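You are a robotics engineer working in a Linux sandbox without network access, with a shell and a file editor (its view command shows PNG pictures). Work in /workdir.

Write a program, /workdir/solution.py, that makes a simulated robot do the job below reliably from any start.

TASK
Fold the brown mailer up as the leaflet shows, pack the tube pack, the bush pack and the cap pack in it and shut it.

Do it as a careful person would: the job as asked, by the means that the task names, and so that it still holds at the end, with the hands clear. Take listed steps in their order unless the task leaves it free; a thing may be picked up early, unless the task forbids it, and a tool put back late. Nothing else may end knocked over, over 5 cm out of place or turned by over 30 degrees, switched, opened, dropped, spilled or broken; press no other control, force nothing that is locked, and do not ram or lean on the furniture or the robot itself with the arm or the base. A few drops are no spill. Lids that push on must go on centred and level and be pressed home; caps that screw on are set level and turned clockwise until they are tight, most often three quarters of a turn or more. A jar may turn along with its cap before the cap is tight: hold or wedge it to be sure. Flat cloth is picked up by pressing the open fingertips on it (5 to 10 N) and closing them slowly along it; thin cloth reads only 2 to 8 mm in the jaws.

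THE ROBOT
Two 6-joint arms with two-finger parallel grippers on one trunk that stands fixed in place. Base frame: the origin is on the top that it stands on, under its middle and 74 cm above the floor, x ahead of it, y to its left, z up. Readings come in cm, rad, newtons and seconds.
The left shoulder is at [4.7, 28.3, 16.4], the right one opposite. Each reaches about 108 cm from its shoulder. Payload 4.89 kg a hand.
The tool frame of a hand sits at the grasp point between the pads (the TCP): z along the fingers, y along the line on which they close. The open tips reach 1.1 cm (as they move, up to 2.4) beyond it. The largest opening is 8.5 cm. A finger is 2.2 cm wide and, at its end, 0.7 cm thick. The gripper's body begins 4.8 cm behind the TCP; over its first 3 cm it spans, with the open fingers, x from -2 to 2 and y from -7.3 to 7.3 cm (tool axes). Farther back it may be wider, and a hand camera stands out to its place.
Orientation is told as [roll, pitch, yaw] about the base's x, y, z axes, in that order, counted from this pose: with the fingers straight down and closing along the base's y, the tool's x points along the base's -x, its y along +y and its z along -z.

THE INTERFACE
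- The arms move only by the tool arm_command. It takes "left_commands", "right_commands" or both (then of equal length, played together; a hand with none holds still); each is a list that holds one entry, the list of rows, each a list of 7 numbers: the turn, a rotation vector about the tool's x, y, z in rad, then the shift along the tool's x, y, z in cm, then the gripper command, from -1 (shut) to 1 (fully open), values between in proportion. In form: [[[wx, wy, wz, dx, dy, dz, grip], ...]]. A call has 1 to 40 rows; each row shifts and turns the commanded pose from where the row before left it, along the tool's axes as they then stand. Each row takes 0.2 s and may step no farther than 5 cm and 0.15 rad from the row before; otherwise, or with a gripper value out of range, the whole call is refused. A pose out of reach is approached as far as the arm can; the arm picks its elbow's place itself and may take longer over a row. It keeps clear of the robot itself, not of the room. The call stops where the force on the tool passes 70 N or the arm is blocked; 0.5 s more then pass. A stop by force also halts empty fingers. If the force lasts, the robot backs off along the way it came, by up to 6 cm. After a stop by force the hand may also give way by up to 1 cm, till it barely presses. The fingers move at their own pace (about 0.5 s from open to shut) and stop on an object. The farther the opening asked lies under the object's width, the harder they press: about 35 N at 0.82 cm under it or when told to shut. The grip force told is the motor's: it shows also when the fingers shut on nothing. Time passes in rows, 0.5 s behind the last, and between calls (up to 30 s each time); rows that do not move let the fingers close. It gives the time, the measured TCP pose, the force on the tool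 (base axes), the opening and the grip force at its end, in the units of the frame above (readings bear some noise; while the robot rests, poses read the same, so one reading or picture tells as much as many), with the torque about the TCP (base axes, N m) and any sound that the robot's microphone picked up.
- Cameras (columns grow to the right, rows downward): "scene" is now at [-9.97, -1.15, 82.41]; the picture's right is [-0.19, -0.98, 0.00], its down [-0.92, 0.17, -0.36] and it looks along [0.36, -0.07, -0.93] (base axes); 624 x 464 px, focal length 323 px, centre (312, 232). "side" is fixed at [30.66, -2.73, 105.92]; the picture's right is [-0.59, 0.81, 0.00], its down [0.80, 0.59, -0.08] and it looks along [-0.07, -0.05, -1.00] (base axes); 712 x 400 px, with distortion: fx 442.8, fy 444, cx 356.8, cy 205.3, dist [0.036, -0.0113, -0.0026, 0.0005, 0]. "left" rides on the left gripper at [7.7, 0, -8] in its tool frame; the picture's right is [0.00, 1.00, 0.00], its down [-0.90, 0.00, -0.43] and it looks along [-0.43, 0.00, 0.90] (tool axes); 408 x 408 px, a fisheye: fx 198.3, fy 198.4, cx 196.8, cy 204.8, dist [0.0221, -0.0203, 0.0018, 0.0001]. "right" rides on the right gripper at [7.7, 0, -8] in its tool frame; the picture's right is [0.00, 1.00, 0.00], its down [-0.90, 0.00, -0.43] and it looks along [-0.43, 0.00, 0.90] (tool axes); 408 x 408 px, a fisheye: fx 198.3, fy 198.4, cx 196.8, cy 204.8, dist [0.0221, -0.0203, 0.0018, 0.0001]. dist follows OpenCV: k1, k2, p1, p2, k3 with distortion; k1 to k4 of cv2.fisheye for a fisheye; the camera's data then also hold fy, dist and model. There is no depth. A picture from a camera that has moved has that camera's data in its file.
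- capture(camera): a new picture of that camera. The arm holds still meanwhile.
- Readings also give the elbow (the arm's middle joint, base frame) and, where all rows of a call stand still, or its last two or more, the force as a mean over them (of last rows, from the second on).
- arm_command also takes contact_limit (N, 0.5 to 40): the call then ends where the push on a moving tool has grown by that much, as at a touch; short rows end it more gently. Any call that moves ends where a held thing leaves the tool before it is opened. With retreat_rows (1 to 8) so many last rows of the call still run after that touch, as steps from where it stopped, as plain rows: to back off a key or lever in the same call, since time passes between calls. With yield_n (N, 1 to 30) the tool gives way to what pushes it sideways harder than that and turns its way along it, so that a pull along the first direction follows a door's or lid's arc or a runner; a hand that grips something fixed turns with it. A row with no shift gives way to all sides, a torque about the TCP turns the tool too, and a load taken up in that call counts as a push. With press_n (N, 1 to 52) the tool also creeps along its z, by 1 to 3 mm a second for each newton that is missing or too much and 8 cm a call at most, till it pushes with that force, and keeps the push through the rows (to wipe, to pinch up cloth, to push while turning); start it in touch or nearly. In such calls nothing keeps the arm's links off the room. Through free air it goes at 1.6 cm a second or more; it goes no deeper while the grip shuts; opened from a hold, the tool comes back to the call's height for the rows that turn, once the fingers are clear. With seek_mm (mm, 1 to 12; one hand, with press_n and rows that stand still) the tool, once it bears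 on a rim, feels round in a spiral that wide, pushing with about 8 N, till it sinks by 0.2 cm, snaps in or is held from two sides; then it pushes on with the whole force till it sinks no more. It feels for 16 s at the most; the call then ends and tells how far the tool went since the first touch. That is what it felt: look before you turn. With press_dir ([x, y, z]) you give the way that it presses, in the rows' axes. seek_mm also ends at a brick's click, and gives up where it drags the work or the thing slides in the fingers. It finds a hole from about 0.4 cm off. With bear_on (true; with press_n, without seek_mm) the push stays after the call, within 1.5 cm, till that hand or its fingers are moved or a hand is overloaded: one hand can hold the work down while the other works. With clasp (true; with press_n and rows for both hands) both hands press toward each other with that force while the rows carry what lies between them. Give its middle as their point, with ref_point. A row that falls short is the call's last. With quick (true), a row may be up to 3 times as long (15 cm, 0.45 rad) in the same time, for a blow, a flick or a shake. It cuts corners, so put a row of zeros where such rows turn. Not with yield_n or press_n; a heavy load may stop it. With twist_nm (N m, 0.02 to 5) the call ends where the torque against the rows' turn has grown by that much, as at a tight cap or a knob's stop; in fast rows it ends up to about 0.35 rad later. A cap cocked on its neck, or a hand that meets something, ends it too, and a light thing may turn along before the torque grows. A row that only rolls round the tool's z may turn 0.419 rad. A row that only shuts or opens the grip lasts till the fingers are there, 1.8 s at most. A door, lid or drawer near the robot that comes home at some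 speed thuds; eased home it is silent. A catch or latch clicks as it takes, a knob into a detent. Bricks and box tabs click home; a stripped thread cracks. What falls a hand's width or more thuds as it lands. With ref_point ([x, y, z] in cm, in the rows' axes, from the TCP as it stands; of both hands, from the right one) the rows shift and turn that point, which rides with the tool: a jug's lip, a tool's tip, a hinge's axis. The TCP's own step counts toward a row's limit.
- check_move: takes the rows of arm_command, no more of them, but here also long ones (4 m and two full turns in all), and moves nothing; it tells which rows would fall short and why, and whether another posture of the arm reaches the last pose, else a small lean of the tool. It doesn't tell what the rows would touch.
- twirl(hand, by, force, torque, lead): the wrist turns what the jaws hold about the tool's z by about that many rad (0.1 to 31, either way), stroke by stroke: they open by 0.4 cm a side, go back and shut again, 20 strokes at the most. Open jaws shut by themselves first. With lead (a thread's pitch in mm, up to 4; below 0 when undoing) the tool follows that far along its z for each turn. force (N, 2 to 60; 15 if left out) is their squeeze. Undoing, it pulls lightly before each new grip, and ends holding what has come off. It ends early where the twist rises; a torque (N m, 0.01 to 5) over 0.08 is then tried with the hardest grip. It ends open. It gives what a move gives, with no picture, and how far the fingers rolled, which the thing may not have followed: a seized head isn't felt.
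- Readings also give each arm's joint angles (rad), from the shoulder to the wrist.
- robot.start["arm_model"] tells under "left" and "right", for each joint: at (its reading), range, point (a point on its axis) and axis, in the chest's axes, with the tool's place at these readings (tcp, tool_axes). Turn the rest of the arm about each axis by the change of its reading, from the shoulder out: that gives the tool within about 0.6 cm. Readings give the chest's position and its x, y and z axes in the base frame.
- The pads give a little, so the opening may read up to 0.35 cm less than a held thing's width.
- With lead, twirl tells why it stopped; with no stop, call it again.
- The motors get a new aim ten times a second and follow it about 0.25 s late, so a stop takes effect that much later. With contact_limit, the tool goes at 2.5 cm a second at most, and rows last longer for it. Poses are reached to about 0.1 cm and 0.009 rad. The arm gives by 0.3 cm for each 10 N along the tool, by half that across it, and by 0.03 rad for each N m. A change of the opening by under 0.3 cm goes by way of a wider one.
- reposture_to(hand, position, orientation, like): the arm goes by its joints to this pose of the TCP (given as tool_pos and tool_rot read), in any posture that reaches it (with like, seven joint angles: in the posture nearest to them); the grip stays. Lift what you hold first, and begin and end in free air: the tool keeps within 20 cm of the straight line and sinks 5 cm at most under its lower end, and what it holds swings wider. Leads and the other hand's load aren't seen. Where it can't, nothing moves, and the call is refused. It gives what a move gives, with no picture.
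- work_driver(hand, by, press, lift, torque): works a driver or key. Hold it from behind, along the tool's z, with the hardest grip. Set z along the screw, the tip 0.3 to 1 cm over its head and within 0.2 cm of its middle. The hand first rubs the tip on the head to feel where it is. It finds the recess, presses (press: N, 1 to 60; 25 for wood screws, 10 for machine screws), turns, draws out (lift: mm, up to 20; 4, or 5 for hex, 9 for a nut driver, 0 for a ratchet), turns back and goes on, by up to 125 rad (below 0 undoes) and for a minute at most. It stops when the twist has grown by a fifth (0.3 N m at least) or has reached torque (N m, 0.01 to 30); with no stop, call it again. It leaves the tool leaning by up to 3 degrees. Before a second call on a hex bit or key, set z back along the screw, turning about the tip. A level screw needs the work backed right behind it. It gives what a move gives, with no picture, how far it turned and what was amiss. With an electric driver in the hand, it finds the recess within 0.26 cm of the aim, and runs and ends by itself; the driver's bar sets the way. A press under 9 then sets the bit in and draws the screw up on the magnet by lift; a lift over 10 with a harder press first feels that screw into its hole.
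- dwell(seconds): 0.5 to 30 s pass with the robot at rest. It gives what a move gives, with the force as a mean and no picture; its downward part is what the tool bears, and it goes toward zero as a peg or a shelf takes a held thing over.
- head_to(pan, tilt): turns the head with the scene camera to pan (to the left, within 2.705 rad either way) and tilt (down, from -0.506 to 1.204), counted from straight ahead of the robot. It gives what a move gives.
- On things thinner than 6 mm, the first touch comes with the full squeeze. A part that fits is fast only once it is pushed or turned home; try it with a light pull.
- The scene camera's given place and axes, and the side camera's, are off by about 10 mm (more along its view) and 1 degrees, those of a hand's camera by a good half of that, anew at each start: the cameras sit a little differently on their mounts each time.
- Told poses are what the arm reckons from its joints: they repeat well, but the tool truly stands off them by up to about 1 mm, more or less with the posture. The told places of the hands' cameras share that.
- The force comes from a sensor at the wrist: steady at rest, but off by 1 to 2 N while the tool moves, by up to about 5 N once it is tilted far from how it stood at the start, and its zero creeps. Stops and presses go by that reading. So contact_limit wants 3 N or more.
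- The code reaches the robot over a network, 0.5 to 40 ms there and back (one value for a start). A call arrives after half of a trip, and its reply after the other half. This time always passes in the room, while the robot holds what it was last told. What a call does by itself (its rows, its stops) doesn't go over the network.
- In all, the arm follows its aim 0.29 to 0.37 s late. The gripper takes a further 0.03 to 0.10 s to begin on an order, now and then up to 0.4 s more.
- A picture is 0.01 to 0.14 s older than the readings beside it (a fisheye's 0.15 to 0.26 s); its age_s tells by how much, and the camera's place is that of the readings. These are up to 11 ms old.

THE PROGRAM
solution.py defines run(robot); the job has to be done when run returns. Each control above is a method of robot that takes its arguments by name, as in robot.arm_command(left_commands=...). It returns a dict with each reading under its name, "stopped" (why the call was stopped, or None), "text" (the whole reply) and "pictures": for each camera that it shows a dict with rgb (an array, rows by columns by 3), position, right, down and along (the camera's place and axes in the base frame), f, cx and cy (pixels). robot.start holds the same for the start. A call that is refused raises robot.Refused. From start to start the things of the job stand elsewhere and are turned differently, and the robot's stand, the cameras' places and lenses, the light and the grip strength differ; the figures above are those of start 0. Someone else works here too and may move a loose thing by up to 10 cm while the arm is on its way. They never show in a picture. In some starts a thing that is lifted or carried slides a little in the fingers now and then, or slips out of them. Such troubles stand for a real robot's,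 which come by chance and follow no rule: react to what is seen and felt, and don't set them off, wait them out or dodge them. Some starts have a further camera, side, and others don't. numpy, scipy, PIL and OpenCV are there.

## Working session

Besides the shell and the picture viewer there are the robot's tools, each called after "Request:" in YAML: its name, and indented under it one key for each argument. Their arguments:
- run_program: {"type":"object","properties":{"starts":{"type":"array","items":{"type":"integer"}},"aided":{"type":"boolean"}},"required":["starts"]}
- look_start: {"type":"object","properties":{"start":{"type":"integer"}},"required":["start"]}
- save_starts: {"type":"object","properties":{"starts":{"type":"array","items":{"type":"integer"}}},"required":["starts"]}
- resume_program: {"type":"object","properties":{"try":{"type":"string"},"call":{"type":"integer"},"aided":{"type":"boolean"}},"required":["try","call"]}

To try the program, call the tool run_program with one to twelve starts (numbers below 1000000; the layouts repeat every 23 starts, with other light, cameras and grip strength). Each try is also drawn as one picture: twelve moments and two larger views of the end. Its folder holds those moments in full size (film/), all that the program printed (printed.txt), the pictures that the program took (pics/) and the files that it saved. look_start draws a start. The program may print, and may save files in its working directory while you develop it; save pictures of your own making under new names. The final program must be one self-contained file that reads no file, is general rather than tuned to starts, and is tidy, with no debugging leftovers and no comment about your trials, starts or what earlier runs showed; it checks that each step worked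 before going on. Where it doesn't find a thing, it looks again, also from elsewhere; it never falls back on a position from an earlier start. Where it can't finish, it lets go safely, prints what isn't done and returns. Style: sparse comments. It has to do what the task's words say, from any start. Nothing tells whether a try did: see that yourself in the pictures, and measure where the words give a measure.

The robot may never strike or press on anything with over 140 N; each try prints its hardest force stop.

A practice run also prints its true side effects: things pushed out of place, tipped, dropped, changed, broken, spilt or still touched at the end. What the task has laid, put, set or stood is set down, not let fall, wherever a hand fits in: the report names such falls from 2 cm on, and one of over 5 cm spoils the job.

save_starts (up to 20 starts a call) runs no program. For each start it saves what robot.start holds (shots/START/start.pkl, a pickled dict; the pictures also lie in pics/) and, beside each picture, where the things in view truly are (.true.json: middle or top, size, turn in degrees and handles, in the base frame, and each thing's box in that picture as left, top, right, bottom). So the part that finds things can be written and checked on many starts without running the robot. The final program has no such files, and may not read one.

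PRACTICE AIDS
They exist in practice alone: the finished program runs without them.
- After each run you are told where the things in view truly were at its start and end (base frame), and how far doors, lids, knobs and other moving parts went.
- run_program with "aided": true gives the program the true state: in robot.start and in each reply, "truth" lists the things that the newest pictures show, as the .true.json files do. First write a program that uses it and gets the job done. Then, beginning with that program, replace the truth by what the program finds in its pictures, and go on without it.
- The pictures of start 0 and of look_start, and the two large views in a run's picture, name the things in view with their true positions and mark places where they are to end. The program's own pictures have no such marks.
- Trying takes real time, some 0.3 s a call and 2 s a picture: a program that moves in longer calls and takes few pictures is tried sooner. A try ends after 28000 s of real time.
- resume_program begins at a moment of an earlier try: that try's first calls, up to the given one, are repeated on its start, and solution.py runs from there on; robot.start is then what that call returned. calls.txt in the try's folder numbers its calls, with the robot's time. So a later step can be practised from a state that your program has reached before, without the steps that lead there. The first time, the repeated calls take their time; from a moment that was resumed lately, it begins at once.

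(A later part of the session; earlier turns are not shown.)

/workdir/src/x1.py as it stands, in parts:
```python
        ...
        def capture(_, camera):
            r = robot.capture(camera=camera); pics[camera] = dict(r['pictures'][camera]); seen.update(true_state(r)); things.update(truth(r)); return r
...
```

View /workdir/runs/093_start2021/film.png

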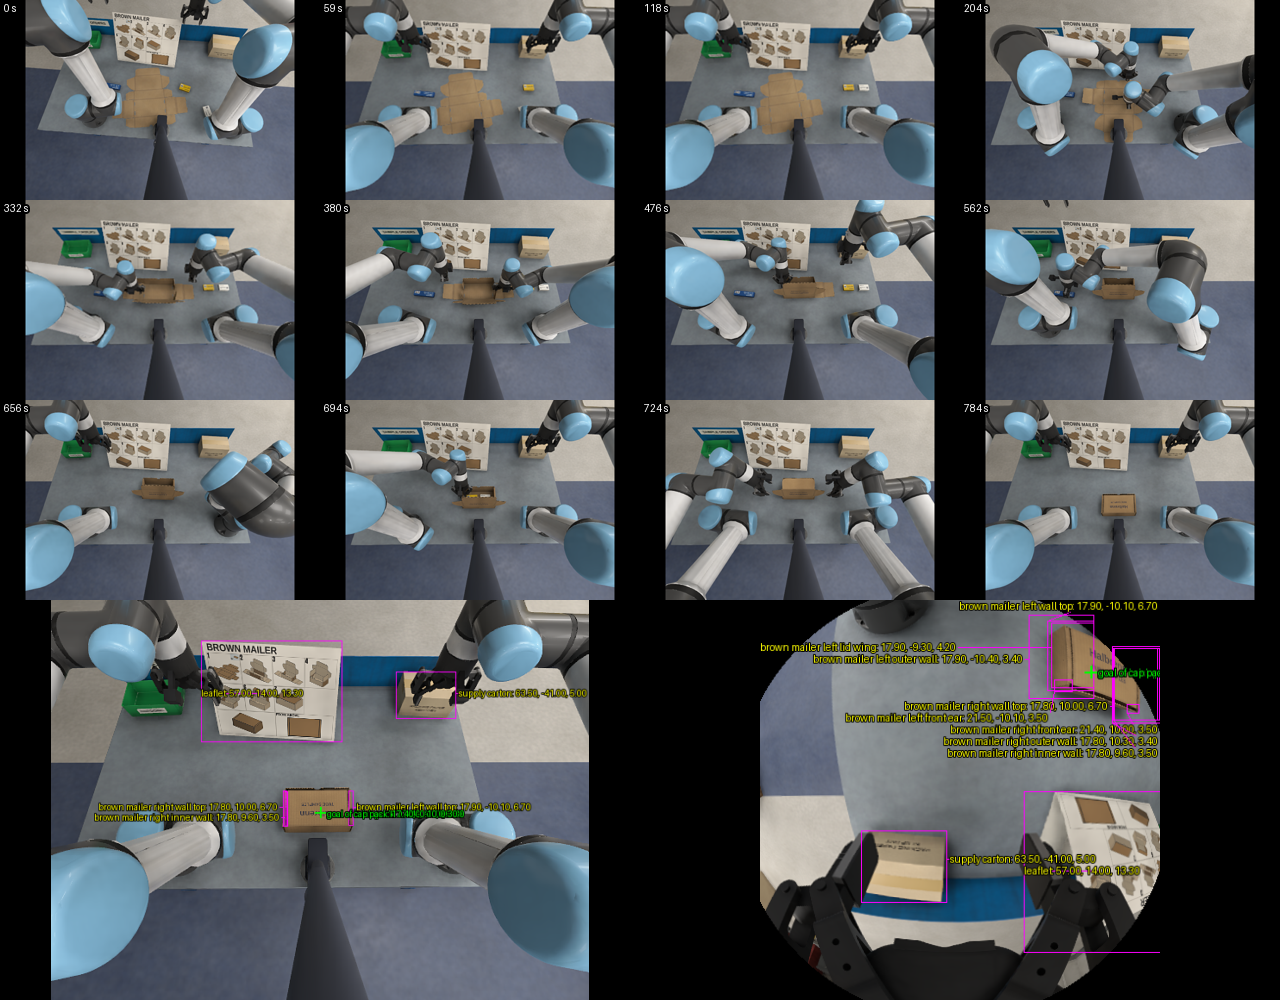

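```bash
cd /workdir && sed -n 420,900p src/job.py
```

```text
        push, beside = 0.35 + 0.2 * self.retry, self.at(23.2, -1, 1, 0, m=m)
        bot.go(w, bot.over(w, shifted(beside, 3.5 * UP), 0) + [beside, edge(0, -1, z + 0.5)], step=2)
        bot.go(w, land(edge(0, -0.8, z)) + [edge(0, push, z)] * 2, step=0.12)
        bot.go(w, [edge(a, push + 0.002 * a, z) for a in (*np.arange(1.5, 16, 2), *range(18, 89, 5))])
        bot.go(w, [edge(88, -2), edge(88, -7), edge(88, -7, 5)], step=3)
        self.state['outer', m] = 42

    def hold_lid(self):
        """The right hand draws the lid forward and holds it, and with it the back wall, upright."""
        def pose(v, z, gap=8.5, pitch=0):
            return self.at(-4.5, v - gap / 2, z, 180, pitch=pitch, gap=gap)

        def leave():
            way = [pose(6.2, 20.5, 0, 4), pose(8.3, 20.5, 4), pose(8.3, 20.5, 4), pose(8.3, 27, 4)]
            self.bot.go('right', way + [self.at(-22, -1, 26, 180)], step=3)

        def behind(v=21.5, z=17.5):
            _, edge, top = self.summit()
            return min(v, edge + 4), max(z, top - 3.4)

        self.free('right')
        self.centre()
        if self.retry:
            self.look('back')
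        self.approach(lambda: {'right': shifted(pose(*behind()), 6.5 * UP)}, 28)
        way = [behind(), behind(17), behind(13, 19.5)] + [(6.5, 20.5, gap) for gap in (8.5, 6, 3.5, 1.5)]
        way += [(6.35, 20.5, 0)] * 2 + [(6.2, 20.25, 0, 4)] * 2
        self.bot.go('right', [pose(*x) for x in way], step=2)
        self.check_pinch('right')
        self.state['back'] = 86
        self.look()
        return leave

    def roll(self, m):
        """Roll the inner wall over the ears, keep it loosely between the pads and seat its tabs with the palm."""
        bot, w = self.bot, hand(m)
        leave_lid = self.hold_lid() if m > 0 else self.steady(m)

        def P(u, z, lean=0, gap=0.9, finger=1, v=2.5):
            (c, s), half = cs(lean), finger * max(gap, 1) / 2
            return self.at(u - half * c, v, z + half * s + 0.9, 90, 0, lean, 33, gap, m)

        def seat(u, gap, v):
            press = lambda z: P(u, z, 0, gap, v=v)
            bot.go(w, [press(1.7)] * 2 + [press(0.3)] * 2 + [press(0)] * 2 + [press(-0.3)] * 2, step=0.2)
            depth = -0.3 - np.clip((46 - bot.force(w)[2]) / 30, 0, 1.2)
            bot.go(w, [press(depth)] * 3, step=0.1)
            if gap > 1 and bot.heard.count('click') < 2:  # Shutting the jaws slides the tabs over to their slots.
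                bot.go(w, [(*bot.cmd[w][:2], jaws(cm)) for cm in (0.8, 0.8, 0.4, 0.4, 0.1, 0.1, 0.1, gap, gap)])
            bot.go(w, [press(1.7)], step=1)

        if m > 0:  # The back ear has come down on the outer wall: lifting the wall pushes it aside.
            edge = self.edge((10.33, -1), 0, 7.33)
            bot.go(w, bot.over(w, edge(25, -1.5, -1), 0) + [edge(a, 0, -1) for a in range(25, 81, 5)], step=3)
            bot.go(w, [edge(80, -2), edge(80, -7), edge(80, -7, 5)], step=3)
            self.look()
        lead = lambda *x: P(*x, finger=-1)
        bot.go(w, bot.over(w, lead(17.5, 13, 15, 7.5), 14) + [lead(17.5, 8.7, 20, 7.5)])
        way = [lead(12.5, 9.3, 33, 7.5), lead(11.3, 8.3, 35, 7.5)] + [lead(10.5, 7.5, 35, g) for g in (7.5, 6.3, 5.1, 4.1)]
        way += [P(12.1, 5.1, 35, 4.1), P(10.6, 5.1, 30, 4.6), P(10.55, 4.9, 15, 4.2), P(10.55, 4.5, 0, 3.7)]
        bot.go(w, way, step=1, turn=0.1)
        if bot.opening(w) > 4.8:
            raise Stuck('the inner wall has not turned down')
        bot.heard = ''
        bot.go(w, [P(10.5, z, 0, gap) for z, gap in ((3.8, 2.9), (3.3, 2.2), (2.5, 1.6), (1.7, 1.6), (1.7, 0.7))], step=0.4)
        for u, gap, v in ((10.5, 0.7, 2.5), (10.6, 1.3, 2.5), (10.4, 0.7, 2.5), (10.65, 1.2, 1.8), (10.5, 0.5, 3.3)):
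            if bot.heard.count('click') < 2:
                seat(u, gap, v)
        if 'click' in bot.heard:
            seat(10.5, 1.3, 2.5)
        bot.go(w, [P(10.5, 1.7, 0, 2.5)] * 3)
        self.clicks[m] = bot.heard.count('click')
        if not self.clicks[m]:
            self.state.update({('outer', m): 48, ('top', m): 33, ('inner', m): 75})
            raise Stuck('the tabs did not click')
        self.state.update(finished(m))
        if m > 0:
            self.hold_wall()
            leave_lid()
        else:
            bot.go(w, [self.wall_pose(m, 3, back) for back in (0, 0, 8)], step=3)

    def wall_pose(self, m, gap, back=0):
        return self.at(10, -0.35 * back, 3 + back, 90, pitch=20, gap=gap, m=m)

    def hold_wall(self):
        self.bot.go('left', [self.wall_pose(1, gap) for gap in (3, 1.5, 0.5, 0.5)], step=2)
        self.holds['left'] = lambda: self.withdraw('left')
        if self.bot.opening('left') < 0.65:
            raise Stuck('the jaws do not hold the side wall')

    def square_up(self, x):
        """Hold the finished side wall with the left hand, with the mailer square in front of the robot."""
        if 'left' not in self.holds:
            self.park()
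            self.approach(lambda: {'left': self.wall_pose(1, 4, 8)}, 16)
            self.bot.go('left', [self.wall_pose(1, 4)], step=2)
            self.hold_wall()
        now = A(*placed(self.state))
        if np.abs((now - (x, 0, 90)) * (1, 1, 0.3)).max() > 0.6:
            (p, R, grip), Q = self.bot.cmd['left'], rot(UP, 90 - now[2])
            self.bot.go('left', [(A(x, 0, 0) + Q @ (p - now * (1, 1, 0)), Q @ R, grip)], step=1, turn=0.06)
            self.state.update(x=x, y=0, yaw=90)
            self.look()

    # ---- lid

    def fold_tuck(self):
        bot, w = self.bot, 'right'
        self.square_up(MIDWAY)

        def twist(a, gap=0.5, back=0):
            return self.swung(self.at(-3 - 0.6 * back, 7.6, 20.6 + 0.8 * back, 180, 180, 36, gap=gap), 7.6, 18, a - 6)

        if self.retry:
            self.look('tuck')
        first = int(max(0, self.angle('tuck')))
        bot.go(w, bot.over(w, twist(first + 6, 8.5, 7), 27) + [twist(first + 6, 8.5)])
        bot.go(w, [twist(first + 6, 4), twist(first, 1.5), twist(first)] + [twist(a) for a in (*range(first, 110, 8), 112)])
        bot.go(w, [twist(108, 0)] * 3)
        self.check_pinch(w)
        bot.go(w, [twist(a) for a in range(104, 63, -8)] + [twist(62, 2.5), twist(62, 2.5), twist(62, 2.5, 8),
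                                                           self.at(-18, -6, 24, 180, pitch=30, gap=2.5)])
        self.state['tuck'] = 62

    def fold_wings(self):
        """Both hands turn the wings in, bring the mailer near and lower the lid till they are inside; the left holds on."""
        bot, first = self.bot, np.clip(self.angle('lid') - 5, -5, 16)

        def wing(m, a, gap=0.5, lid=first, back=0, lean=25):
            a, out = max(a, np.clip(self.angle(('wing', m)), 0, 60)), 4 + 0.5 * back
            pose = self.at(9.2 + out * cs(a)[0], 6.45 - out * cs(a)[1], 13.25 + 0.9 * back, 180 - a, -a, lean, gap=gap, m=m)
            return self.swung(pose, 6.45, 6.65, lid)

        def both(way, **pace):
            bot.move({hand(m): [wing(m, *x) for x in way] for m in (1, -1)}, **pace)

        def leave(m):
            way = [wing(m, 92, 2.4, 46)] * 3 + [wing(m, 92, 2.4, 46, 4, 17)]
            bot.go(hand(m), way + [shifted(way[-1], A(0, 4 * m, 4)), self.at(21, -7, 20, 90, pitch=30, m=m)], step=3)

        hover = lambda: {hand(m): wing(m, 0, 6, first, 5) for m in (1, -1)}
        if min(margin(h, pose) for h, pose in hover().items()) < 2:
            self.square_up(WORK)
        self.free(*SIDE)
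        self.approach(hover, 22)
        both([(0, gap) for gap in (6, 3, 1.5, 0.5, 0.5)] + [(a,) for a in (*range(0, 97, 8), 100)] + [(97, 0)] * 3, step=3)
        self.state.update({('wing', m): 89 for m in (1, -1)})
        for h in SIDE:
            self.check_pinch(h)
        self.state.update(x=NEAR, y=0, yaw=90)
        both([(97, 0)], step=1.5, turn=0.06)
        both([(np.interp(lid, [25, 40, 46], [97, 95, 92]), 0, lid) for lid in np.linspace(first, 46, 11)], step=3)
        self.holds['left'] = lambda: leave(1)
        self.state['lid'] = 51
        leave(-1)

    def shut(self):
        """Two fingertips, one on the lid and one on the tuck, steer the tuck inside the front wall."""
        bot, w, h = self.bot, 'right', 'left'

        def straddle(lid, tuck=66, from_crease=4):
            way = lambda a: A(-cs(a)[1], cs(a)[0])
            pitch, (half, depth) = lid + tuck / 2 - 90, from_crease * A(*cs(tuck / 2))
            v, z = A(6.3, 6.65) + 11.47 * way(lid) - depth * way(pitch)
            return self.at(-2, v, z, 180, pitch=pitch, gap=2 * half + 0.3)

        def press(lid, gap=7.5):
            c, s = cs(lid)
            return self.at(-2, 6.3 - 7.5 * s + 0.15 * c - gap / 2, 6.8 + 7.5 * c + 0.15 * s, 180, gap=gap)

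        def gently(way, limit, step=1):
            bot.go(w, way, step=step, turn=0.08, contact_limit=limit)
            if bot.last['stopped']:
                raise Stuck('the lid is jammed')

        if self.angle('lid') < 40:
            self.fold_wings()
        self.approach(lambda: {w: shifted(straddle(32), 4 * UP)}, 24)
        bot.go(w, [straddle(32)])
        bot.go(w, [straddle(a) for a in range(34, 53, 3)], step=0.25, contact_limit=6)
        lid = min(range(32, 53), key=lambda a: np.linalg.norm(straddle(a)[0] - bot.cmd[w][0]))
        self.free(h)
        stop = lambda v, z: self.at(8, v, z, 0, 80, 24)
        bot.go(h, bot.over(h, stop(10, 6), 22) + [stop(8, 4), stop(7.3, 3)], step=4)
        way = [(max(lid, 46), 72), (max(lid, 48), 90), (53, 105), (56, 110), (61, 110), (66, 108)]
        way += [(71, 104, 3.1), (76, 98, 2.3)]
        gently([straddle(*x) for x in way] + [press(77, 4.2), press(78, 6)], 15)
        gently([press(a) for a in (80, 88, 92, 92)], 25, 0.4)
        self.state.update(lid=94, tuck=85)
        self.home = bot.force(w)[2] < 11
        bot.wait(8)
        bot.go(w, [press(a) for a in (88, 80, 60)], step=0.4)
        bot.move({w: [press(40), self.at(-20, -3, 16, 180, gap=8.5)], h: [stop(10, 14), self.at(20, -3, 16, 0, gap=8.5)]})


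class Job(Folder):
    """Finds the things, moves the packs and takes the steps in their order."""

    def __init__(self, robot):
        super().__init__(robot)
        self.packs, self.tried = {}, {name: [] for name in PACKS}
        self.todo, self.seen_at = 'find the mailer', None

    def look(self, *unsure, least=0):
        """The packs in the mailer go along with it."""
        moved = super().look(*unsure, least=least)
        now = placed(self.state)
        (x, y, yaw), self.seen_at = self.seen_at or now, now
        for pack in self.packs.values():
            if pack and pack['z']:
                dx, dy, _ = rot(UP, now[2] - yaw) @ A(pack['x'] - x, pack['y'] - y, 0)
                pack.update(x=now[0] + dx, y=now[1] + dy, yaw=pack['yaw'] + now[2] - yaw)
        return moved

    def survey(self):
        """Look at the flat blank from two sides; its outline also tells how the cameras sit."""
        bot = self.bot
        self.robot.head_to(pan=0, tilt=1.2)
        for y, z, needed in ((17, 30, 0.78), (26, 32, 0.72), (20, 35, 0.62)):
            bot.move({h: bot.over(h, (A(30, y * m, z), DOWN, -1), 40) for h, m in SIDE.items()})
            first = self.eyes.views()
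            bot.move({h: [self.at(22, -33, 20, 0, 300, 15, m=m, where=(0, 0, 90))] for h, m in SIDE.items()})
            self.views = first + self.eyes.views()
            match, self.state = calibrate(self.views, self.eyes.mounts)
            shift = A(*placed(track_mailer(self.views[3:4], self.state)[1])) - placed(track_mailer(first[:1], self.state)[1])
            if match > needed and np.abs(shift[:2]).max() < 0.6:
                self.packs = {name: find_pack(name, self.views) for name in PACKS}
                return
            self.eyes = Eyes(self.robot, bot)
        raise Stuck('the flat blank is not seen')

    def seek(self, name):
        """Look for a pack all over the table, from one place after another. At last a faint match is followed up too."""
        self.free(*SIDE)
        self.park()
        views = []
        for x, y in ((38, 30), (30, 14), (42, 50), (34, 78)):
            self.bot.move({h: [(A(x, y * m, 34), DOWN, -1)] for h, m in SIDE.items()})
            views += self.eyes.views()
            if pack := find_pack(name, views[-3:]) or find_pack(name, views):
                break
        self.packs[name] = pack or find_pack(name, views, dx=22, slack=0.05 * self.retry + 0.05)
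        self.park()
        if not self.packs[name]:
            raise Stuck('the %s pack is not seen' % name)
        self.packs[name]['z'] = 0.3 * self.inside(name)

    # ---- packs

    def local(self, name):
        """A pack's outline in the mailer's frame."""
        P = outline(name, self.packs[name]) - (self.state['x'], self.state['y'], 0)
        return (P @ rot(UP, self.state['yaw']))[:, :2]

    def inside(self, name):
        return bool(self.clicks[-1] and self.packs[name] and (np.abs(self.local(name).mean(0)) < (9.5, 5.9)).all())

    def packed(self, name):
        return self.inside(name) and np.abs(self.local(name)[:, 0]).max() < 9.1 and self.local(name)[:, 1].min() > -5

    def obstacles(self, name):
        found = self.raised()
        for neighbour, pack in self.packs.items():
            if pack and neighbour != name and not self.inside(neighbour):
                length, width, _ = PACKS[neighbour]
                middle, half = A(pack['x'], pack['y'], -0.5), A(*cs(pack['yaw']), 0) * (length - width) / 2
                found.append((middle - half, middle + half, width / 2))
        return found

    def grasp(self, pack, grip, gap, back=0):
        z = pack['z'] + 0.35 + 1.1 * abs(cs(grip.tilt)[1])
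        p, R, _ = self.at(grip.along, 0, z, grip.cam, grip.cam + 180, grip.tilt, gap=grip.width, where=placed(pack))
        return p - back * R[:, 2], R, jaws(gap)

    def tried_here(self, name):
        pack = self.packs[name]
        return [way for place, way in self.tried[name] if np.hypot(place['x'] - pack['x'], place['y'] - pack['y']) < 2]

    def plan_carry(self, name, goals, refused):
        """The way to take a pack to one of the goals that has most room for its cost, or None."""
        pack, around, tried, best = self.packs[name], self.obstacles(name), self.tried_here(name), (-99, None)
        lid = [(p, p, 0) for p in MAILER.place(self.state, MAILER.rim, MAILER.owner) if p[2] > 12]
        needed = lambda cost: max(best[0] + cost, -0.3)
        for grip, idle, h in product(grips(name), range(len(PARKS)), SIDE):
            cost = grip.cost + 0.1 * idle + tried.count((h, grip))
            if needed(cost) >= 1.5 or pack['z'] and not grip.fits_box or (h, grip) in refused:
                continue
            near = around + keep_off(other(h), park_pose(other(h), idle))
            hover, grasp = self.grasp(pack, grip, 8.5, 12 if pack['z'] else 8), self.grasp(pack, grip, grip.width + 2.6)
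            room = min(1.5, margin(h, hover, near), 1.5 if pack['z'] else margin(h, grasp, near))
            if needed(cost) >= room:
                continue
            entry, start, way_in = way_out(h, hover, near)
            for (i, goal), turn, route in product(enumerate(goals), (0, 180, -180), range(len(GATES) + 2)):
                extra = cost + 0.02 * i + 0.7 * (goal['z'] < goals[0]['z']) + 0.1 * (route > 0) + 0.9 * (route > len(GATES))
                if needed(extra) >= min(room, entry) or goal['z'] and not grip.fits_box:
                    continue
                goal = {**goal, 'yaw': pack['yaw'] + wrap(goal['yaw'] - pack['yaw'], 180) + turn}
                end = self.grasp(goal, grip, 6)
                if goal['z']:
                    end = gaps(capsules(h, end)[:8], lid).min() + 0.2
                else:
                    end = min(margin(h, end), margin(h, shifted(end, 10 * UP), near))
                if end > needed(extra):
                    way = self.carry_way(pack, goal, grip, route)
                    least = min(room, entry, end, path_margin(h, way, near, needed(extra)))
                    if least > needed(extra):
                        best = least - extra, (h, grip, goal, route, way_in[::-1], {h: start, other(h): idle})
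        return best[1]

    def carry_way(self, pack, goal, grip, route):
        """Low over the table (route 0), by one of the gates, or high; it ends above the goal."""
        x, y, _ = placed(self.state)
        side, high = np.sign(pack['y'] - y), route > len(GATES)
        lift = 28 if high else 9.5 if pack['z'] else 2.6
        stops = [(*placed(pack), lift)]
        if 0 < route and not high:
            stops.append((*GATES[route - 1] * (1, side), pack['yaw'], lift))
        if not goal['z']:
            stops.append((*placed(goal), lift))
        else:
            if lift < 9:
                stops += [(x + 3, y + 23 * side, goal['yaw'], z) for z in (lift, 9.3)]
            stops += [(goal['x'] + 2, goal['y'], goal['yaw'], z) for z in (max(lift, 9.3), 9.3)]
        places = stops[:1]
        for a, b in zip(stops, stops[1:]):
            places += list(np.linspace(a, b, int(abs(b[2] - a[2]) / 15) + 2)[1:])
        return [self.grasp(dict(zip(('x', 'y', 'yaw', 'z'), place)), grip, grip.width - 1.2) for place in places]

    def find_again(self, name, h):
        """Look at a pack from above. False if it or the mailer, seen only roughly from here, is no longer where it was."""
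        before, moved = self.packs[name], self.look(least=3)
        pack = find_pack(name, self.own_view(h), before, 4, 4, 0.15 + 0.03 * self.retry)
        if pack and np.hypot(pack['x'] - before['x'], pack['y'] - before['y']) < 2:
            pack['yaw'] = before['yaw'] + wrap(pack['yaw'] - before['yaw'], 180)
            self.packs[name] = pack
            return abs(pack['yaw'] - before['yaw']) < 20 and not moved
        self.packs[name] = None if before['z'] else find_pack(name, self.views, before, 13, 13)
        return False

    def checked_plan(self, name, goals):
        """Park the hands for the best plan that the robot itself finds within reach."""
        pack, refused = self.packs[name], []
        while len(refused) < 8 and (plan := self.plan_carry(name, goals, refused)):
            h, grip, goal, route, way_in, parks = plan
            self.park(**parks)
            way = self.carry_way(pack, goal, grip, route)
            if self.bot.reaches(h, [*way_in, self.grasp(pack, grip, 7), *way[::2], self.grasp(goal, grip, 5)]):
                self.tried[name].append((dict(pack), (h, grip)))
                return plan[:-1]
            refused.append((h, grip))
        return None

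    def fingertip(self, pack, touch, d, up=0, gap=0):
        """The lower edge of the leaning fingertips, d along a slide. They come down on a pack's top at a slant."""
        towards = touch.az + touch.aside
        where = slid(slid(pack, touch.az, d), towards, 0.7 * up * touch.on_top - 0.6)
        x, y, _ = rot(UP, pack['yaw']) @ A(*touch.spot, 0) + placed(where)
        z = up + (2.2 if touch.on_top else 1.1)
        return self.at(0, 0, z, towards + touch.cam, towards, touch.lean, gap=gap, where=(x, y, 0))

    def pulls(self, name):
        """Directions in which a pack is free to slide and the spots to draw it by, the most promising first."""
        pack, half, tried, found = self.packs[name], A(*PACKS[name][:2]) / 2, self.tried_here(name), []
        taken = self.taken(name, MAILER.place(self.state, MAILER.rim, MAILER.owner))
        for a, rim in [(a, None) for a in range(0, 360, 90)] + list(product(np.arange(0, 360, 22.5), (1, 0.55))):
            az, ahead = pack['yaw'] + a, A(*cs(a))
            if rim:
                corners = [np.clip(side * half, rim - half - 0.7 * ahead.clip(-1, 0), half - rim - 0.7 * ahead.clip(0, 1))
                           for side in product((1, -1), repeat=2)]
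                spot = max(corners, key=lambda c: elbow_room(*rot(UP, pack['yaw']) @ A(*c, 0) + placed(pack)))
            else:
                spot = -ahead * (half + 1.9)
            x, y, _ = placed(slid(pack, az, 8))
            on_table = min(0, pack['x']) < x < max(32, pack['x']) and abs(y) < max(52, abs(pack['y']) + 1)
            way = (2, 5, 8) if rim else (-np.hypot(*spot), 2, 5, 8)
            if on_table and all(taken(slid(pack, az, d)) > min(0.7, taken(pack) - 0.1) for d in way):
                worth = min(elbow_room(x, y), 24) + 0.25 * min(x, 16) + 6 * (rim or 1.5) - 4 * tried.count(int(az // 40))
                found.append((worth, az, tuple(spot), bool(rim)))
        return [pull[1:] for pull in sorted(found, reverse=True)]

    def plan_slide(self, name, az, spot, on_top):
        pack, around = self.packs[name], self.obstacles(name)
        styles = product((52, 40, 20), (0, 25, -25, 50, -50, 80, -80)) if on_top else product((40, 20), (0,))
        for (lean, aside), cam, idle, h in product(styles, (180, 0), (0, 1, 3, 4), SIDE):
            touch, near = Touch(az, spot, on_top, aside, lean, cam), around + keep_off(other(h), park_pose(other(h), idle))
            way = [self.fingertip(pack, touch, *stop) for stop in ((0, 2), (0, 0), (8, 0), (8, 3))]
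            if margin(h, way[1], near) > 0:
                x, y, _ = placed(slid(pack, az + aside, 4 + np.abs(cs(az + aside - pack['yaw'])) @ PACKS[name][:2] / 2))
                hover = self.at(0, 0, 8.7, az + aside + cam, az + aside, lean, gap=8.5, where=(x, y, 0))
                if path_margin(h, [hover, hover, *way, hover], near, -0.3) > -0.3:
                    entry, start, way_in = way_out(h, hover, near)
                    if entry > -0.3:
                        return h, touch, way_in[::-1], {h: start, other(h): idle}
        return None

    def slide(self, name):
        """Move a pack that no grip can take, with a fingertip behind it or else on its top."""
        bot, pulls = self.bot, [] if self.packs[name]['z'] else self.pulls(name)
        shut = lambda: bot.go(h, [(*bot.cmd[h][:2], -1)] * 3)
        tip = lambda *x: self.fingertip(self.packs[name], touch, *x)
        for h, touch, way_in, parks in filter(None, (self.plan_slide(name, *pull) for pull in pulls)):
            self.park(**parks)
            shut()  # The robot checks a way with the jaws as they stand.
            if bot.reaches(h, [*way_in, tip(0, 2), *map(tip, (0, 1, 2, 4, 8))]):
                break
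        else:
            raise Stuck('the %s pack is out of reach' % name)
        self.tried[name].append((dict(self.packs[name]), int(touch.az // 40)))
        bot.go(h, way_in)
        if not self.find_again(name, h):
            raise Stuck('the %s pack is not seen where it was' % name)
        shut()
        bot.go(h, [tip(0, 2)] * 2, step=2)
        bot.go(h, [tip(0)], step=0.3, contact_limit=5)
        for _ in range(4 * touch.on_top):
            if bot.force(h)[2] < 5:
                bot.go(h, [shifted(bot.cmd[h], -0.25 * UP)] * 2)
        bot.go(h, [shifted(bot.cmd[h], 8 * A(*cs(touch.az), 0))], step=0.5)
        bot.go(h, [tip(7.5, 3), (*way_in[-1][:2], -1)], step=2)
        self.packs[name] = None
        self.park()

    def carry(self, name, goals):
        bot = self.bot
        self.free(*SIDE)
        plan = self.checked_plan(name, goals)
        if not plan:
            return self.slide(name)
        h, grip, goal, route, way_in = plan
        bot.go(h, way_in)
        if not self.find_again(name, h):
            raise Stuck('the %s pack is not seen where it was' % name)
        pack, width = self.packs[name], grip.width
        gap = width + (1.2 if pack['z'] else 2.6)
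        way = self.carry_way(pack, goal, grip, route)

        def put_back():
            i = min(range(len(way)), key=lambda i: np.linalg.norm(way[i][0] - bot.cmd[h][0]))
            bot.go(h, way[i::-1], step=2.5, turn=0.1)
            self.lower(h, self.grasp(pack, grip, width - 1.2))
            self.release(h, width)

        bot.go(h, [self.grasp(pack, grip, gap, back) for back in (8, 8, 2.5)], step=3)
        bot.go(h, [self.grasp(pack, grip, gap)], step=0.5, contact_limit=10)
        self.packs[name] = None
        if bot.cmd[h][0][2] > self.grasp(pack, grip, gap)[0][2] + 0.7:
            raise Stuck('a finger has landed on the %s pack' % name)
        bot.go(h, [(*bot.cmd[h][:2], jaws(width + more)) for more in (0.5, -0.3, -1.2, -1.2, -1.2)])
        self.holds[h] = put_back
        for part in filter(None, (way[:1], way[1:-3], way[-3:])):
            bot.go(h, part, step=2.5, turn=0.1)
            if bot.opening(h) < width - 0.8:
                del self.holds[h]
                raise Stuck('the %s pack is not in the jaws' % name)
        if self.lower(h, self.grasp(goal, grip, width - 1.2)) > 1.9:
            raise Stuck('something is in the way of the %s pack' % name)
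        del self.holds[h]
        self.release(h, width)
        self.packs[name] = goal
        if goal['z']:
            self.inspect(h)
        else:
            self.find_again(name, h)
            self.park()

    def lower(self, h, pose):
        """Down to a pose or to the first touch; gives the height that is left."""
        bot = self.bot
        bot.go(h, [shifted(pose, UP * min(7, bot.cmd[h][0][2] - pose[0][2]))], step=1.5)
        bot.go(h, [shifted(pose, -0.25 * UP)], step=0.5, contact_limit=7)
        return bot.cmd[h][0][2] - pose[0][2]

    def release(self, h, width):
        p, R, _ = self.bot.cmd[h]
        self.bot.go(h, [(p + z * UP, R, jaws(width + 0.6)) for z in (0.1, 0.1, 0.1, 3)], step=1)
        self.bot.go(h, [shifted(self.bot.cmd[h], 7 * UP)], step=2.5)

    def own_view(self, h):
        return [v for v in self.views if v.name == h]
```

```bash
cd /workdir && cat src/dev.py; cat src/x1.py; ls -d runs/09[12]*; for r in runs/093_start2021 runs/093_start2019; do echo $r; awk '{d=$2-p; p=$2; if($4=="capture"){c++; if(c%3==1) printf "[%s@%s] ", $1,$2} else printf "%s%.1f ", substr($4,1,1), d}' $r/calls.txt; echo; done
```

```text
# ---- development wrapper
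import sys, pickle, time, traceback
_LOG = open('log.txt', 'w')
def log(*a): print(*a, file=_LOG, flush=True)
NAMES = {'front wall': 'front', 'back wall': 'back', 'lid': 'lid', 'tuck flap': 'tuck'}
for _s, _m in (('right', 1), ('left', -1)):
    for _a, _b in (('front ear', 'front ear'), ('back ear', 'back ear'), ('outer wall', 'outer'), ('wall top', 'top'), ('inner wall', 'inner'), ('lid wing', 'wing')): NAMES[_s + ' ' + _a] = (_b, _m)
def short(k): return k[:2].upper() if isinstance(k, str) else ''.join(w[0] for w in k[0].split()).upper() + '+-'[k[1] < 0]
def truth(r): return {t['name'].replace('brown mailer ', ''): t for t in r.get('truth', [])}
def true_state(r):
    t = truth(r); s = {NAMES[k]: t[k]['now'] for k in NAMES if k in t}
    if 'brown mailer' in t: m = t['brown mailer']; s.update(x=m['centre'][0], y=m['centre'][1], yaw=m['yaw'])
    return s
class Count:
    def __init__(s, r): s._r = r; s.n = 0; s.start = r.start; s.Refused = r.Refused; s.known = {}; s.shown = {}
    def __getattr__(s, k):
        def f(**kw):
            s.n += 1; r = getattr(s._r, k)(**kw); s.reply = r; s.known.update(true_state(r))
            if r.get('stopped') and 'held thing' not in r['stopped']: log('   STOP', r['stopped'][:90])
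            return r
        return f
    def news(s):
        out = ''
        if 'x' in s.known and any(abs(s.known[k] - s.shown.get(k, 999)) > t for k, t in (('x', 0.25), ('y', 0.25), ('yaw', 1.1))):
            out += '@%.1f,%.1f,%.0f ' % tuple(s.known[k] for k in ('x', 'y', 'yaw')); s.shown.update({k: s.known[k] for k in ('x', 'y', 'yaw')})
        for k in NAMES.values():
            if k in s.known and abs(s.known[k] - s.shown.get(k, 0)) > 2.5: out += '%s=%.0f ' % (short(k), s.known[k]); s.shown[k] = s.known[k]
        return out
def caller():
    f = sys._getframe(2)
    while f.f_code.co_name in ('go', 'move', '_move', 'both', '<lambda>', 'approach'): f = f.f_back
    return '%s+%d' % (f.f_code.co_name, f.f_lineno - f.f_code.co_firstlineno)
_play = Bot.play
def _devplay(s, path, **kw):
    tag = caller()
    for h, P in path.items():
        o = other(h); ms = [margin(h, x, capsules(o, path[o][i] if o in path else s.cmd[o])) for i, x in enumerate(P)]
        if min(ms) < 0.3: log('   MARGIN', tag, h, int(np.argmin(ms)), len(P), round(min(ms), 1), np.round(P[int(np.argmin(ms))][0], 1))
    heard = s.heard
    try: _play(s, path, **kw)
    finally:
        msg = ''
        for h in path:
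            e = s.pose(h)[0] - s.cmd[h][0]; f = s.force(h); msg += ' ' + h[0]
            if np.linalg.norm(e) > 0.25: msg += ' e' + ','.join('%.1f' % x for x in e)
            if np.linalg.norm(f) > 3: msg += ' F' + ','.join('%.0f' % x for x in f)
            if abs(s.opening(h) - (s.cmd[h][2] + 1) * 4.25) > 0.12: msg += ' op%.2f' % s.opening(h)
        if not QUIET: log('#%d' % s.robot.n, tag + msg, s.robot.news(), s.heard[len(heard):], '' if 'held thing' not in (s.last['stopped'] or '') else 'LEFT')
Bot.play = _devplay
QUIET = False
def run(robot):
    t0 = time.time()
    try: main(Count(robot))
    except Exception: log(''.join(traceback.format_exc().splitlines(True)[-9:]))
    log('real', round(time.time() - t0))
_views = Eyes.views
K = [0]
def _devviews(s):
    s.bot.wait(0.5); pics = {}; seen = {}; things = {}; robot = s.robot
    class Keep:
        def capture(_, camera):
            r = robot.capture(camera=camera); pics[camera] = dict(r['pictures'][camera]); seen.update(true_state(r)); things.update(truth(r)); return r
    s.robot = Keep(); wait = s.bot.wait; s.bot.wait = lambda t: None
    try: V = _views(s)
    finally: s.robot = robot; s.bot.wait = wait
    robot.things.update(things); robot.seen = seen
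    pickle.dump(dict(pics=pics, seen=seen, known=dict(robot.known), things=things, expect=dict(JOB.state), packs=dict(JOB.packs), clicks=dict(JOB.clicks), mounts=s.mounts, greys=s.greys, poses={h: s.bot.pose(h) for h in SIDE}, n=robot.n), open('look%02d.pkl' % K[0], 'wb')); K[0] += 1
    return V
Eyes.views = _devviews
_track = track_mailer
def track_mailer(views, state, unsure=()):
    match, s = _track(views, state, unsure); r = JOB.robot; T = r.known
    if len(views) > 1:
        if 'x' in T: msg = 'err %.2f,%.2f,%.1f ' % (s['x'] - T['x'], s['y'] - T['y'], wrap(s['yaw'] - T['yaw'])) + ' '.join('%s %.0f/%.0f' % (short(n), s.get(n, 0), T[n]) for n in r.seen if n not in ('x', 'y', 'yaw') and n[0] not in ('top',) and abs(s.get(n, 0) - T[n]) > 9)
        else: msg = '%.1f,%.1f,%.0f' % placed(s)
        log('#%d look %d q%.2f' % (r.n, K[0] - 1, match), msg, ' '.join('?%s=%.0f' % (short(n), s[n]) for n in unsure), r.news())
    return match, s
_find = find_pack
def find_pack(name, views, *a, **k):
    s = _find(name, views, *a, **k); t = JOB.robot.things.get(name + ' pack')
    log('   find', name, K[0] - 1, s and '%.1f,%.1f,%.0f' % placed(s), s and t and 'err %.2f,%.2f,%.1f z%.1f' % (s['x'] - t['centre'][0], s['y'] - t['centre'][1], wrap(s['yaw'] - t['yaw'], 180), t['centre'][2]))
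    return s
_stuck = Stuck.__init__
def _devstuck(s, *a): _stuck(s, *a); log('   STUCK', *a)
Stuck.__init__ = _devstuck
_plan = Job.plan_carry
def _devplan(s, name, *a):
    t = time.time(); p = _plan(s, name, *a); log('   plan', name, '%.0f,%.0f,%.0f' % placed(s.packs[name]), p and '%s c%d t%d a%d goal%s r%d %s gate%s' % (p[0], *p[1][1:4], np.round(placed(p[2]), 1).tolist(), p[3], list(p[5].values()), np.round(p[4][1][0][:2]).tolist()), '%.1fs' % (time.time() - t)); return p
Job.plan_carry = _devplan
_reaches = Bot.reaches
def _devreach(s, h, way):
    ok = _reaches(s, h, way)
    if not ok: log('   CHECK', s.robot.reply['text'][:150])
    return ok
Bot.reaches = _devreach
_step = Job.step
def _devstep(s, words, action, done, *unsure):
    def act():
        pickle.dump(dict(state=s.state, packs=s.packs, clicks=s.clicks, mounts=s.eyes.mounts, greys=s.eyes.greys, holds=list(s.holds), cmd=s.bot.cmd, ground=getattr(s, 'ground', 0)), open('at%03d.pkl' % s.robot.n, 'wb'))
        log('== %s try %d #%d t=%.0f' % (words, s.retry, s.robot.n, s.bot.last.get('clock', 0))); action()
    _step(s, words, act, done, *unsure)
Job.step = _devstep
def main(robot):
    global JOB
    robot.things = {}; robot.seen = {}; JOB = Job(robot)
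    try: JOB.run(); log('DONE t=%.0f' % JOB.bot.last['clock'])
    except Stuck: log('FAILED', JOB.todo); JOB.back_off()
runs/091_start1035
runs/091_start1036
runs/091_start1037
runs/091_start1038
runs/091_start1039
runs/091_start1040
runs/091_start1041
runs/091_start1042
runs/091_start1043
runs/091_start1044
runs/091_start1068
runs/092_start1040
runs/092_start2001
runs/092_start2002
runs/092_start2003
runs/092_start2004
runs/092_start2005
runs/092_start2006
runs/092_start2007
runs/092_start2008
runs/092_start2009
runs/092_start2010
runs/092_start2011
runs/093_start2021
h1.1 a3.5 d1.1 [4@5.7] a3.1 d1.0 [9@10.2] a11.0 c0.0 a4.5 d1.0 [16@27.1] a1.8 a1.7 a2.5 a1.1 a2.8 a0.9 a2.1 a1.9 a1.3 d1.0 [29@44.4] a6.6 d1.1 [34@52.3] a3.4 c0.0 a2.9 c0.0 a3.3 d1.0 [43@63.1] a1.7 a1.7 a1.8 a1.1 a3.7 a2.5 a0.8 a2.1 a2.1 a1.3 d1.0 [57@83.3] a4.5 d1.1 [62@89.1] a6.7 d1.1 [67@97.1] a3.3 a0.9 a1.7 a1.0 a3.8 a1.8 a1.7 a6.0 d1.0 [79@118.6] a6.8 d1.0 [84@126.7] a3.2 a0.9 a1.7 a1.1 a5.0 a5.3 a2.5 d1.1 [95@147.7] a5.7 d1.0 [100@154.6] a1.4 a2.1 a8.7 a4.1 a2.2 d1.0 [109@174.5] a7.7 d6.6 a1.1 a5.1 d1.0 [117@196.2] a6.3 d1.0 [122@203.8] a3.3 a0.9 a1.7 a1.1 a4.9 a5.2 a2.5 d1.1 [133@224.8] a5.8 d1.0 [138@232.0] a1.6 a2.1 a2.5 a2.9 a1.9 a5.7 a4.0 a1.5 d5.6 a6.5 a1.4 a2.1 d1.1 [154@271.1] a6.5 d1.0 [159@278.9] a3.4 d1.0 [164@283.6] a2.4 a3.5 d5.5 a3.8 d1.0 [172@300.2] a3.1 a3.3 d3.5 a2.7 d1.0 [180@314.2] a2.5 a4.9 d4.5 a5.5 d1.1 [188@332.9] a1.6 a1.9 a3.7 d1.0 [195@341.4] a4.0 d1.0 [200@346.8] a2.4 a3.3 d3.6 a2.6 d1.1 [208@360.1] a3.0 a5.5 d4.6 a5.4 d1.1 [216@380.0] a1.8 a0.8 a1.7 a1.1 a4.9 a5.3 a2.5 a2.0 d1.1 [228@401.5] a2.3 a4.5 a5.3 a1.7 d1.0 [236@416.7] a2.2 a3.7 d1.0 [242@423.9] a5.2 d1.0 [247@430.4] a4.6 a1.7 d1.0 [253@438.1] a4.0 a5.2 a1.4 a3.4 a3.8 a2.3 a1.6 a3.9 a2.5 a1.3 a1.2 a2.3 a3.2 d1.1 [270@475.6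] a1.2 d1.0 [275@478.2] a2.2 a0.9 a1.7 a1.0 a4.9 a1.3 a5.3 a2.5 a2.1 d1.0 [288@501.5] a2.5 a4.5 a5.3 a1.6 d1.1 [296@516.9] a4.1 a5.3 a3.3 a3.9 a2.3 a1.3 a3.9 a2.7 a1.2 a1.3 a1.9 d1.0 [311@549.4] a2.0 a5.0 c0.0 a4.5 d1.1 [319@562.4] a1.8 a1.7 a2.1 a1.0 a8.5 a3.5 a1.1 a3.9 a1.8 a1.3 a1.5 d1.1 [334@592.0] a4.1 a2.0 a2.9 a1.5 a3.3 d1.0 [343@607.2] a6.1 c0.0 a4.1 d1.0 [350@618.8] a1.8 a1.7 a1.9 a1.1 a1.6 a3.7 a1.1 a3.6 a1.9 a1.3 a5.4 d1.1 [365@645.3] a4.7 c0.1 a4.2 d1.1 [372@655.8] a1.9 a1.7 a2.1 a1.0 a2.5 a3.1 a1.1 a3.7 a1.9 a1.3 a1.5 d1.0 [387@678.9] a4.4 a2.1 d1.0 [393@686.9] a1.9 a1.7 a2.1 d1.0 [400@693.9] a4.2 a4.3 a1.9 a1.3 a3.9 d1.0 [409@710.9] a2.3 d1.1 [414@714.6] a1.9 a5.7 d1.1 [420@723.6] a6.2 a2.3 a2.9 a2.9 a3.6 d1.1 [429@742.9] a1.2 a3.9 a2.8 a4.7 a6.0 a2.4 d8.6 a3.1 a2.0 d1.1 [442@779.1] a4.3 
runs/093_start2019
h1.1 a3.3 d1.0 [4@5.4] a3.1 d1.0 [9@9.8] a9.5 c0.0 a4.9 d1.1 [16@25.6] a1.8 a1.7 a1.8 a1.1 a2.1 a0.9 a2.0 a1.9 a1.3 d1.0 [29@41.4] a4.4 d1.0 [34@47.0] a3.5 c0.0 a3.9 d1.0 [41@55.7] a1.8 a1.7 a1.8 a1.1 a3.1 a2.5 a0.8 a1.9 a1.9 a1.3 d1.0 [55@74.8] a6.9 d1.1 [60@83.0] a4.5 d1.0 [65@88.7] a3.3 a0.9 a1.7 a1.0 a4.9 a5.3 a2.5 d1.0 [76@109.5] a3.6 d1.0 [81@114.3] a1.5 a2.1 a8.7 a7.8 a2.1 d1.1 [90@137.8] a7.7 d6.5 a1.1 a5.2 d1.0 [98@159.5] a6.2 d1.0 [103@166.9] a3.3 a0.9 a1.7 a1.0 a4.9 a5.3 a2.5 d1.0 [114@187.8] a5.8 d1.0 [119@194.9] a1.5 a2.0 a2.5 a2.9 a1.9 a5.7 a4.1 a1.4 d5.6 a6.5 a1.5 a2.0 d1.1 [135@233.9] a4.4 d1.1 [140@239.6] a3.3 d1.1 [145@244.2] a2.4 a3.5 d5.6 a3.7 d1.0 [153@260.6] a2.4 a3.3 d3.5 a2.7 d1.1 [161@273.9] a3.1 a4.9 d4.5 a5.5 d1.0 [169@293.2] a2.3 a3.7 d1.0 [175@300.6] a4.0 d1.0 [180@305.9] a2.4 a3.2 d3.6 a2.6 d1.1 [188@319.1] a3.1 a4.9 d4.5 a5.5 d1.1 [196@338.5] a1.6 a0.8 a1.7 a1.1 a4.9 a5.3 a2.5 a2.0 d1.0 [208@359.7] a2.4 a4.5 a5.3 a1.6 d1.1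 [216@374.8] a2.3 a3.7 d1.0 [222@382.0] a5.1 d1.1 [227@388.5] a4.6 a1.7 d1.0 [233@396.0] a4.0 a5.9 a2.1 a2.5 a3.9 a2.5 a1.3 a3.9 a2.8 a1.3 a1.3 a2.5 a3.3 d1.0 [250@434.5] a1.2 d1.1 [255@437.1] a2.1 a0.9 a1.9 a1.1 a4.8 a5.3 a2.5 a2.1 d1.0 [267@459.1] a2.5 a4.5 a5.3 a1.7 d1.0 [275@474.4] a4.2 a5.5 a1.4 a2.1 a1.9 a3.8 a2.5 a1.3 a3.9 a2.7 a1.2 a1.3 a1.9 d1.0 [292@509.5] a2.0 a3.8 c0.0 a2.7 d1.1 [300@519.5] a1.9 a1.7 a1.8 a1.1 a4.9 a3.5 a1.1 a3.9 a1.9 a1.2 a5.5 d1.1 [315@549.4] a4.1 a2.0 a2.9 a1.5 a3.3 d1.0 [324@564.4] a4.8 c0.1 a4.1 d1.0 [331@574.7] a2.1 a1.6 a1.9 a0.9 a1.7 a3.7 a1.0 a3.7 a1.8 a1.3 a5.5 d1.0 [346@601.3] a6.1 c0.0 a5.1 d1.1 [353@613.9] a3.7 a1.7 a2.1 a1.1 a2.6 a0.9 a2.1 a1.8 a1.3 d1.1 [366@632.6] a5.2 d1.1 [371@639.2] a1.8 c0.0 a4.1 d1.0 [378@646.6] a1.9 a1.7 a2.1 a1.1 a0.8 a3.1 a1.1 a3.8 a1.9 a1.2 a1.5 d1.1 [393@668.2] a4.4 a2.1 d1.0 [399@676.1] a1.9 a1.7 a2.1 d1.0 [406@683.2] a4.2 a4.9 a1.3 a3.9 d1.0 [414@698.9] a2.3 d1.0 [419@702.6] a1.9 a5.7 d1.0 [425@711.6] a5.2 a2.1 a2.2 a2.9 a2.9 a3.7 d1.0 [435@731.9] a1.2 a4.0 a2.8 a4.7 a6.0 a2.4 d8.6 a3.1 a2.0 d1.0 [448@768.1] a4.2 
```

```bash
cd /workdir && sed -n 60,100p runs/093_start2021/calls.txt | tr '\n' ';'; cat > solution.py <<'E'
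def run(robot):
    print(robot.start['text'][:2500])
    for c in ('scene','left','right'):
        robot.capture(camera=c)
E
```

```text
60 88.0 s arm_command;61 89.1 s dwell;62 89.1 s capture;63 89.3 s capture;64 89.3 s capture;65 96.0 s arm_command;66 97.1 s dwell;67 97.1 s capture;68 97.2 s capture;69 97.3 s capture;70 100.6 s arm_command;71 101.5 s arm_command;72 103.2 s arm_command;73 104.2 s arm_command;74 108.0 s arm_command;75 109.8 s arm_command;76 111.5 s arm_command;77 117.5 s arm_command;78 118.5 s dwell;79 118.6 s capture;80 118.7 s capture;81 118.8 s capture;82 125.6 s arm_command;83 126.6 s dwell;84 126.7 s capture;85 126.8 s capture;86 126.9 s capture;87 130.1 s arm_command;88 131.0 s arm_command;89 132.7 s arm_command;90 133.8 s arm_command;91 138.8 s arm_command;92 144.1 s arm_command;93 146.6 s arm_command;94 147.7 s dwell;95 147.7 s capture;96 147.8 s capture;97 147.9 s capture;98 153.6 s arm_command;99 154.6 s dwell;100 154.6 s capture;
```

Request:
resume_program:
  try: "093_start2021"
  call: 74

```text
start 2021: the program ran to its end; ended at 108 s after 3 calls; force stops 1, the hardest at 70 N; side effects: mailer is still touched; picture: runs/094_start2021/film.png
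truly, at the start (base frame, cm): brown mailer middle [14.5, 8.3, 0.2], turned -81.0 degrees; tube pack middle [27.1, 36.3, 0.9], turned 84.0 degrees; brown mailer inside top [14.9, 8.4, 0.3], turned -81.0 degrees; bush pack middle [29.8, -13.9, 0.9], turned 74.0 degrees; cap pack middle [14.6, -28.3, 0.9], turned 18.0 degrees; leaflet middle [57.0, 14.0, 13.3], turned -94.0 degrees; supply carton middle [63.5, -41.0, 5.0], turned -94.0 degrees; bench bin middle [63.5, 61.0, 3.0], turned -87.0 degrees; brown mailer right lid wing middle [34.4, -0.1, 0.2], turned to 0.0 degrees (shut 90.0, open 0.0); brown mailer tuck flap middle [41.0, 12.7, 0.2], turned to -0.0 degrees (shut 90.0, open 0.0); brown mailer right back ear middle [25.5, -2.6, 0.2], turned to 0.0 degrees (shut 90.0, open 0.0)
truly, at the end (base frame, cm): brown mailer middle [14.6, 8.3, 0.2], turned -81.0 degrees; tube pack middle [27.1, 36.3, 0.9], turned 84.0 degrees; brown mailer inside top [15.0, 8.4, 0.3], turned -81.0 degrees; bush pack middle [31.7, -34.4, 0.9], turned 90.0 degrees; cap pack middle [31.8, -45.0, 0.9], turned -90.0 degrees; brown mailer right inner wall middle [18.0, -12.1, 0.2], turned to 0.0 degrees (shut 90.0, open 0.0); brown mailer right wall top middle [17.4, -8.7, 0.2], turned to -0.0 degrees (shut 90.0, open 0.0); brown mailer back wall middle [23.6, 9.8, 0.2], turned to 0.0 degrees (shut 90.0, open 0.0); brown mailer right outer wall middle [16.8, -5.1, 0.2], turned to 0.0 degrees (shut 90.0, open 0.0); brown mailer front wall middle [5.6, 6.8, 0.2], turned to 0.0 degrees (shut 90.0, open 0.0); brown mailer right back ear middle [25.5, -2.7, 0.2], turned to 0.0 degrees (shut 90.0, open 0.0); brown mailer right front ear middle [7.7, -5.6, 0.2], turned to 0.0 degrees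 (shut 90.0, open 0.0); brown mailer lid middle [32.5, 11.3, 0.2], turned to -0.0 degrees (shut 90.0, open 0.0); brown mailer left outer wall middle [12.3, 21.7, 0.2], turned to 0.0 degrees (shut 90.0, open 0.0); brown mailer left back ear middle [21.4, 22.2, 0.2], turned to 0.0 degrees (shut 90.0, open 0.0); brown mailer right lid wing middle [34.4, -0.2, 0.2], turned to 0.0 degrees (shut 90.0, open 0.0)
truly, parts that move: brown mailer right lid wing turns from 90 (shut) to 0 (open) degrees: 0 at the start, 0 to 0 on the way, 0 at the end; brown mailer tuck flap turns from 90 (shut) to 0 (open) degrees: -0 at the start, -0 to -0 on the way, -0 at the end; brown mailer right back ear turns from 90 (shut) to 0 (open) degrees: 0 at the start, 0 to 0 on the way, 0 at the end; brown mailer left lid wing turns from 90 (shut) to 0 (open) degrees: 0 at the start, 0 to 0 on the way, 0 at the end; brown mailer lid turns from 90 (shut) to 0 (open) degrees: -0 at the start, -0 to -0 on the way, -0 at the end; brown mailer back wall turns from 90 (shut) to 0 (open) degrees: -0 at the start, -0 to -0 on the way, 0 at the end; brown mailer left back ear turns from 90 (shut) to 0 (open) degrees: 0 at the start, 0 to 0 on the way, 0 at the end; brown mailer right inner wall turns from 90 (shut) to 0 (open) degrees: 0 at the start, 0 to 0 on the way, 0 at the end
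clock: 108.0
left_tool_pos: [16.54, 4.47, 2.67]
left_tool_rot: [0.002, 0.002, -2.976]
left_ft_force: [0.6, -0.3, 2.8]
left_ft_torque: [-0.06, 0.09, 0.02]
left_opening: 0.0
left_gripper_force: 12.2
left_joint angles: [0.948, 0.089, 0.0, 2.433, 2.525, 1.573, -2.03]
left_elbow: [7.6, 38.5, 58.69]
right_tool_pos: [20.03, -16.35, 2.39]
right_tool_rot: [-0.002, 0.002, 1.735]
right_ft_force: [0.9, 0.1, 1.3]
right_ft_torque: [0.05, 0.1, -0.01]
right_opening: 0.0
right_gripper_force: 17.3
right_joint angles: [0.597, -0.166, 0.0, 2.679, 2.515, 1.573, -1.138]
right_elbow: [-0.2, -45.4, 58.31]
right joints allow a turn about the tool's z of: [4.189, -1.92]
chest position: [-0.01, -0.01, 16.4]
chest axes: [[1.0, 0.0, 0.0], [0.0, 1.0, -0.0001], [0.0, 0.0001, 1.0]]
head pan, tilt: [0.002, 1.201]
stops so far: 1, the hardest at 70 N
stopped in row 16 (right hand): the force on the tool passed its limit at 70 N (the readings are from after the stop); the commanded pose is now the measured one
```

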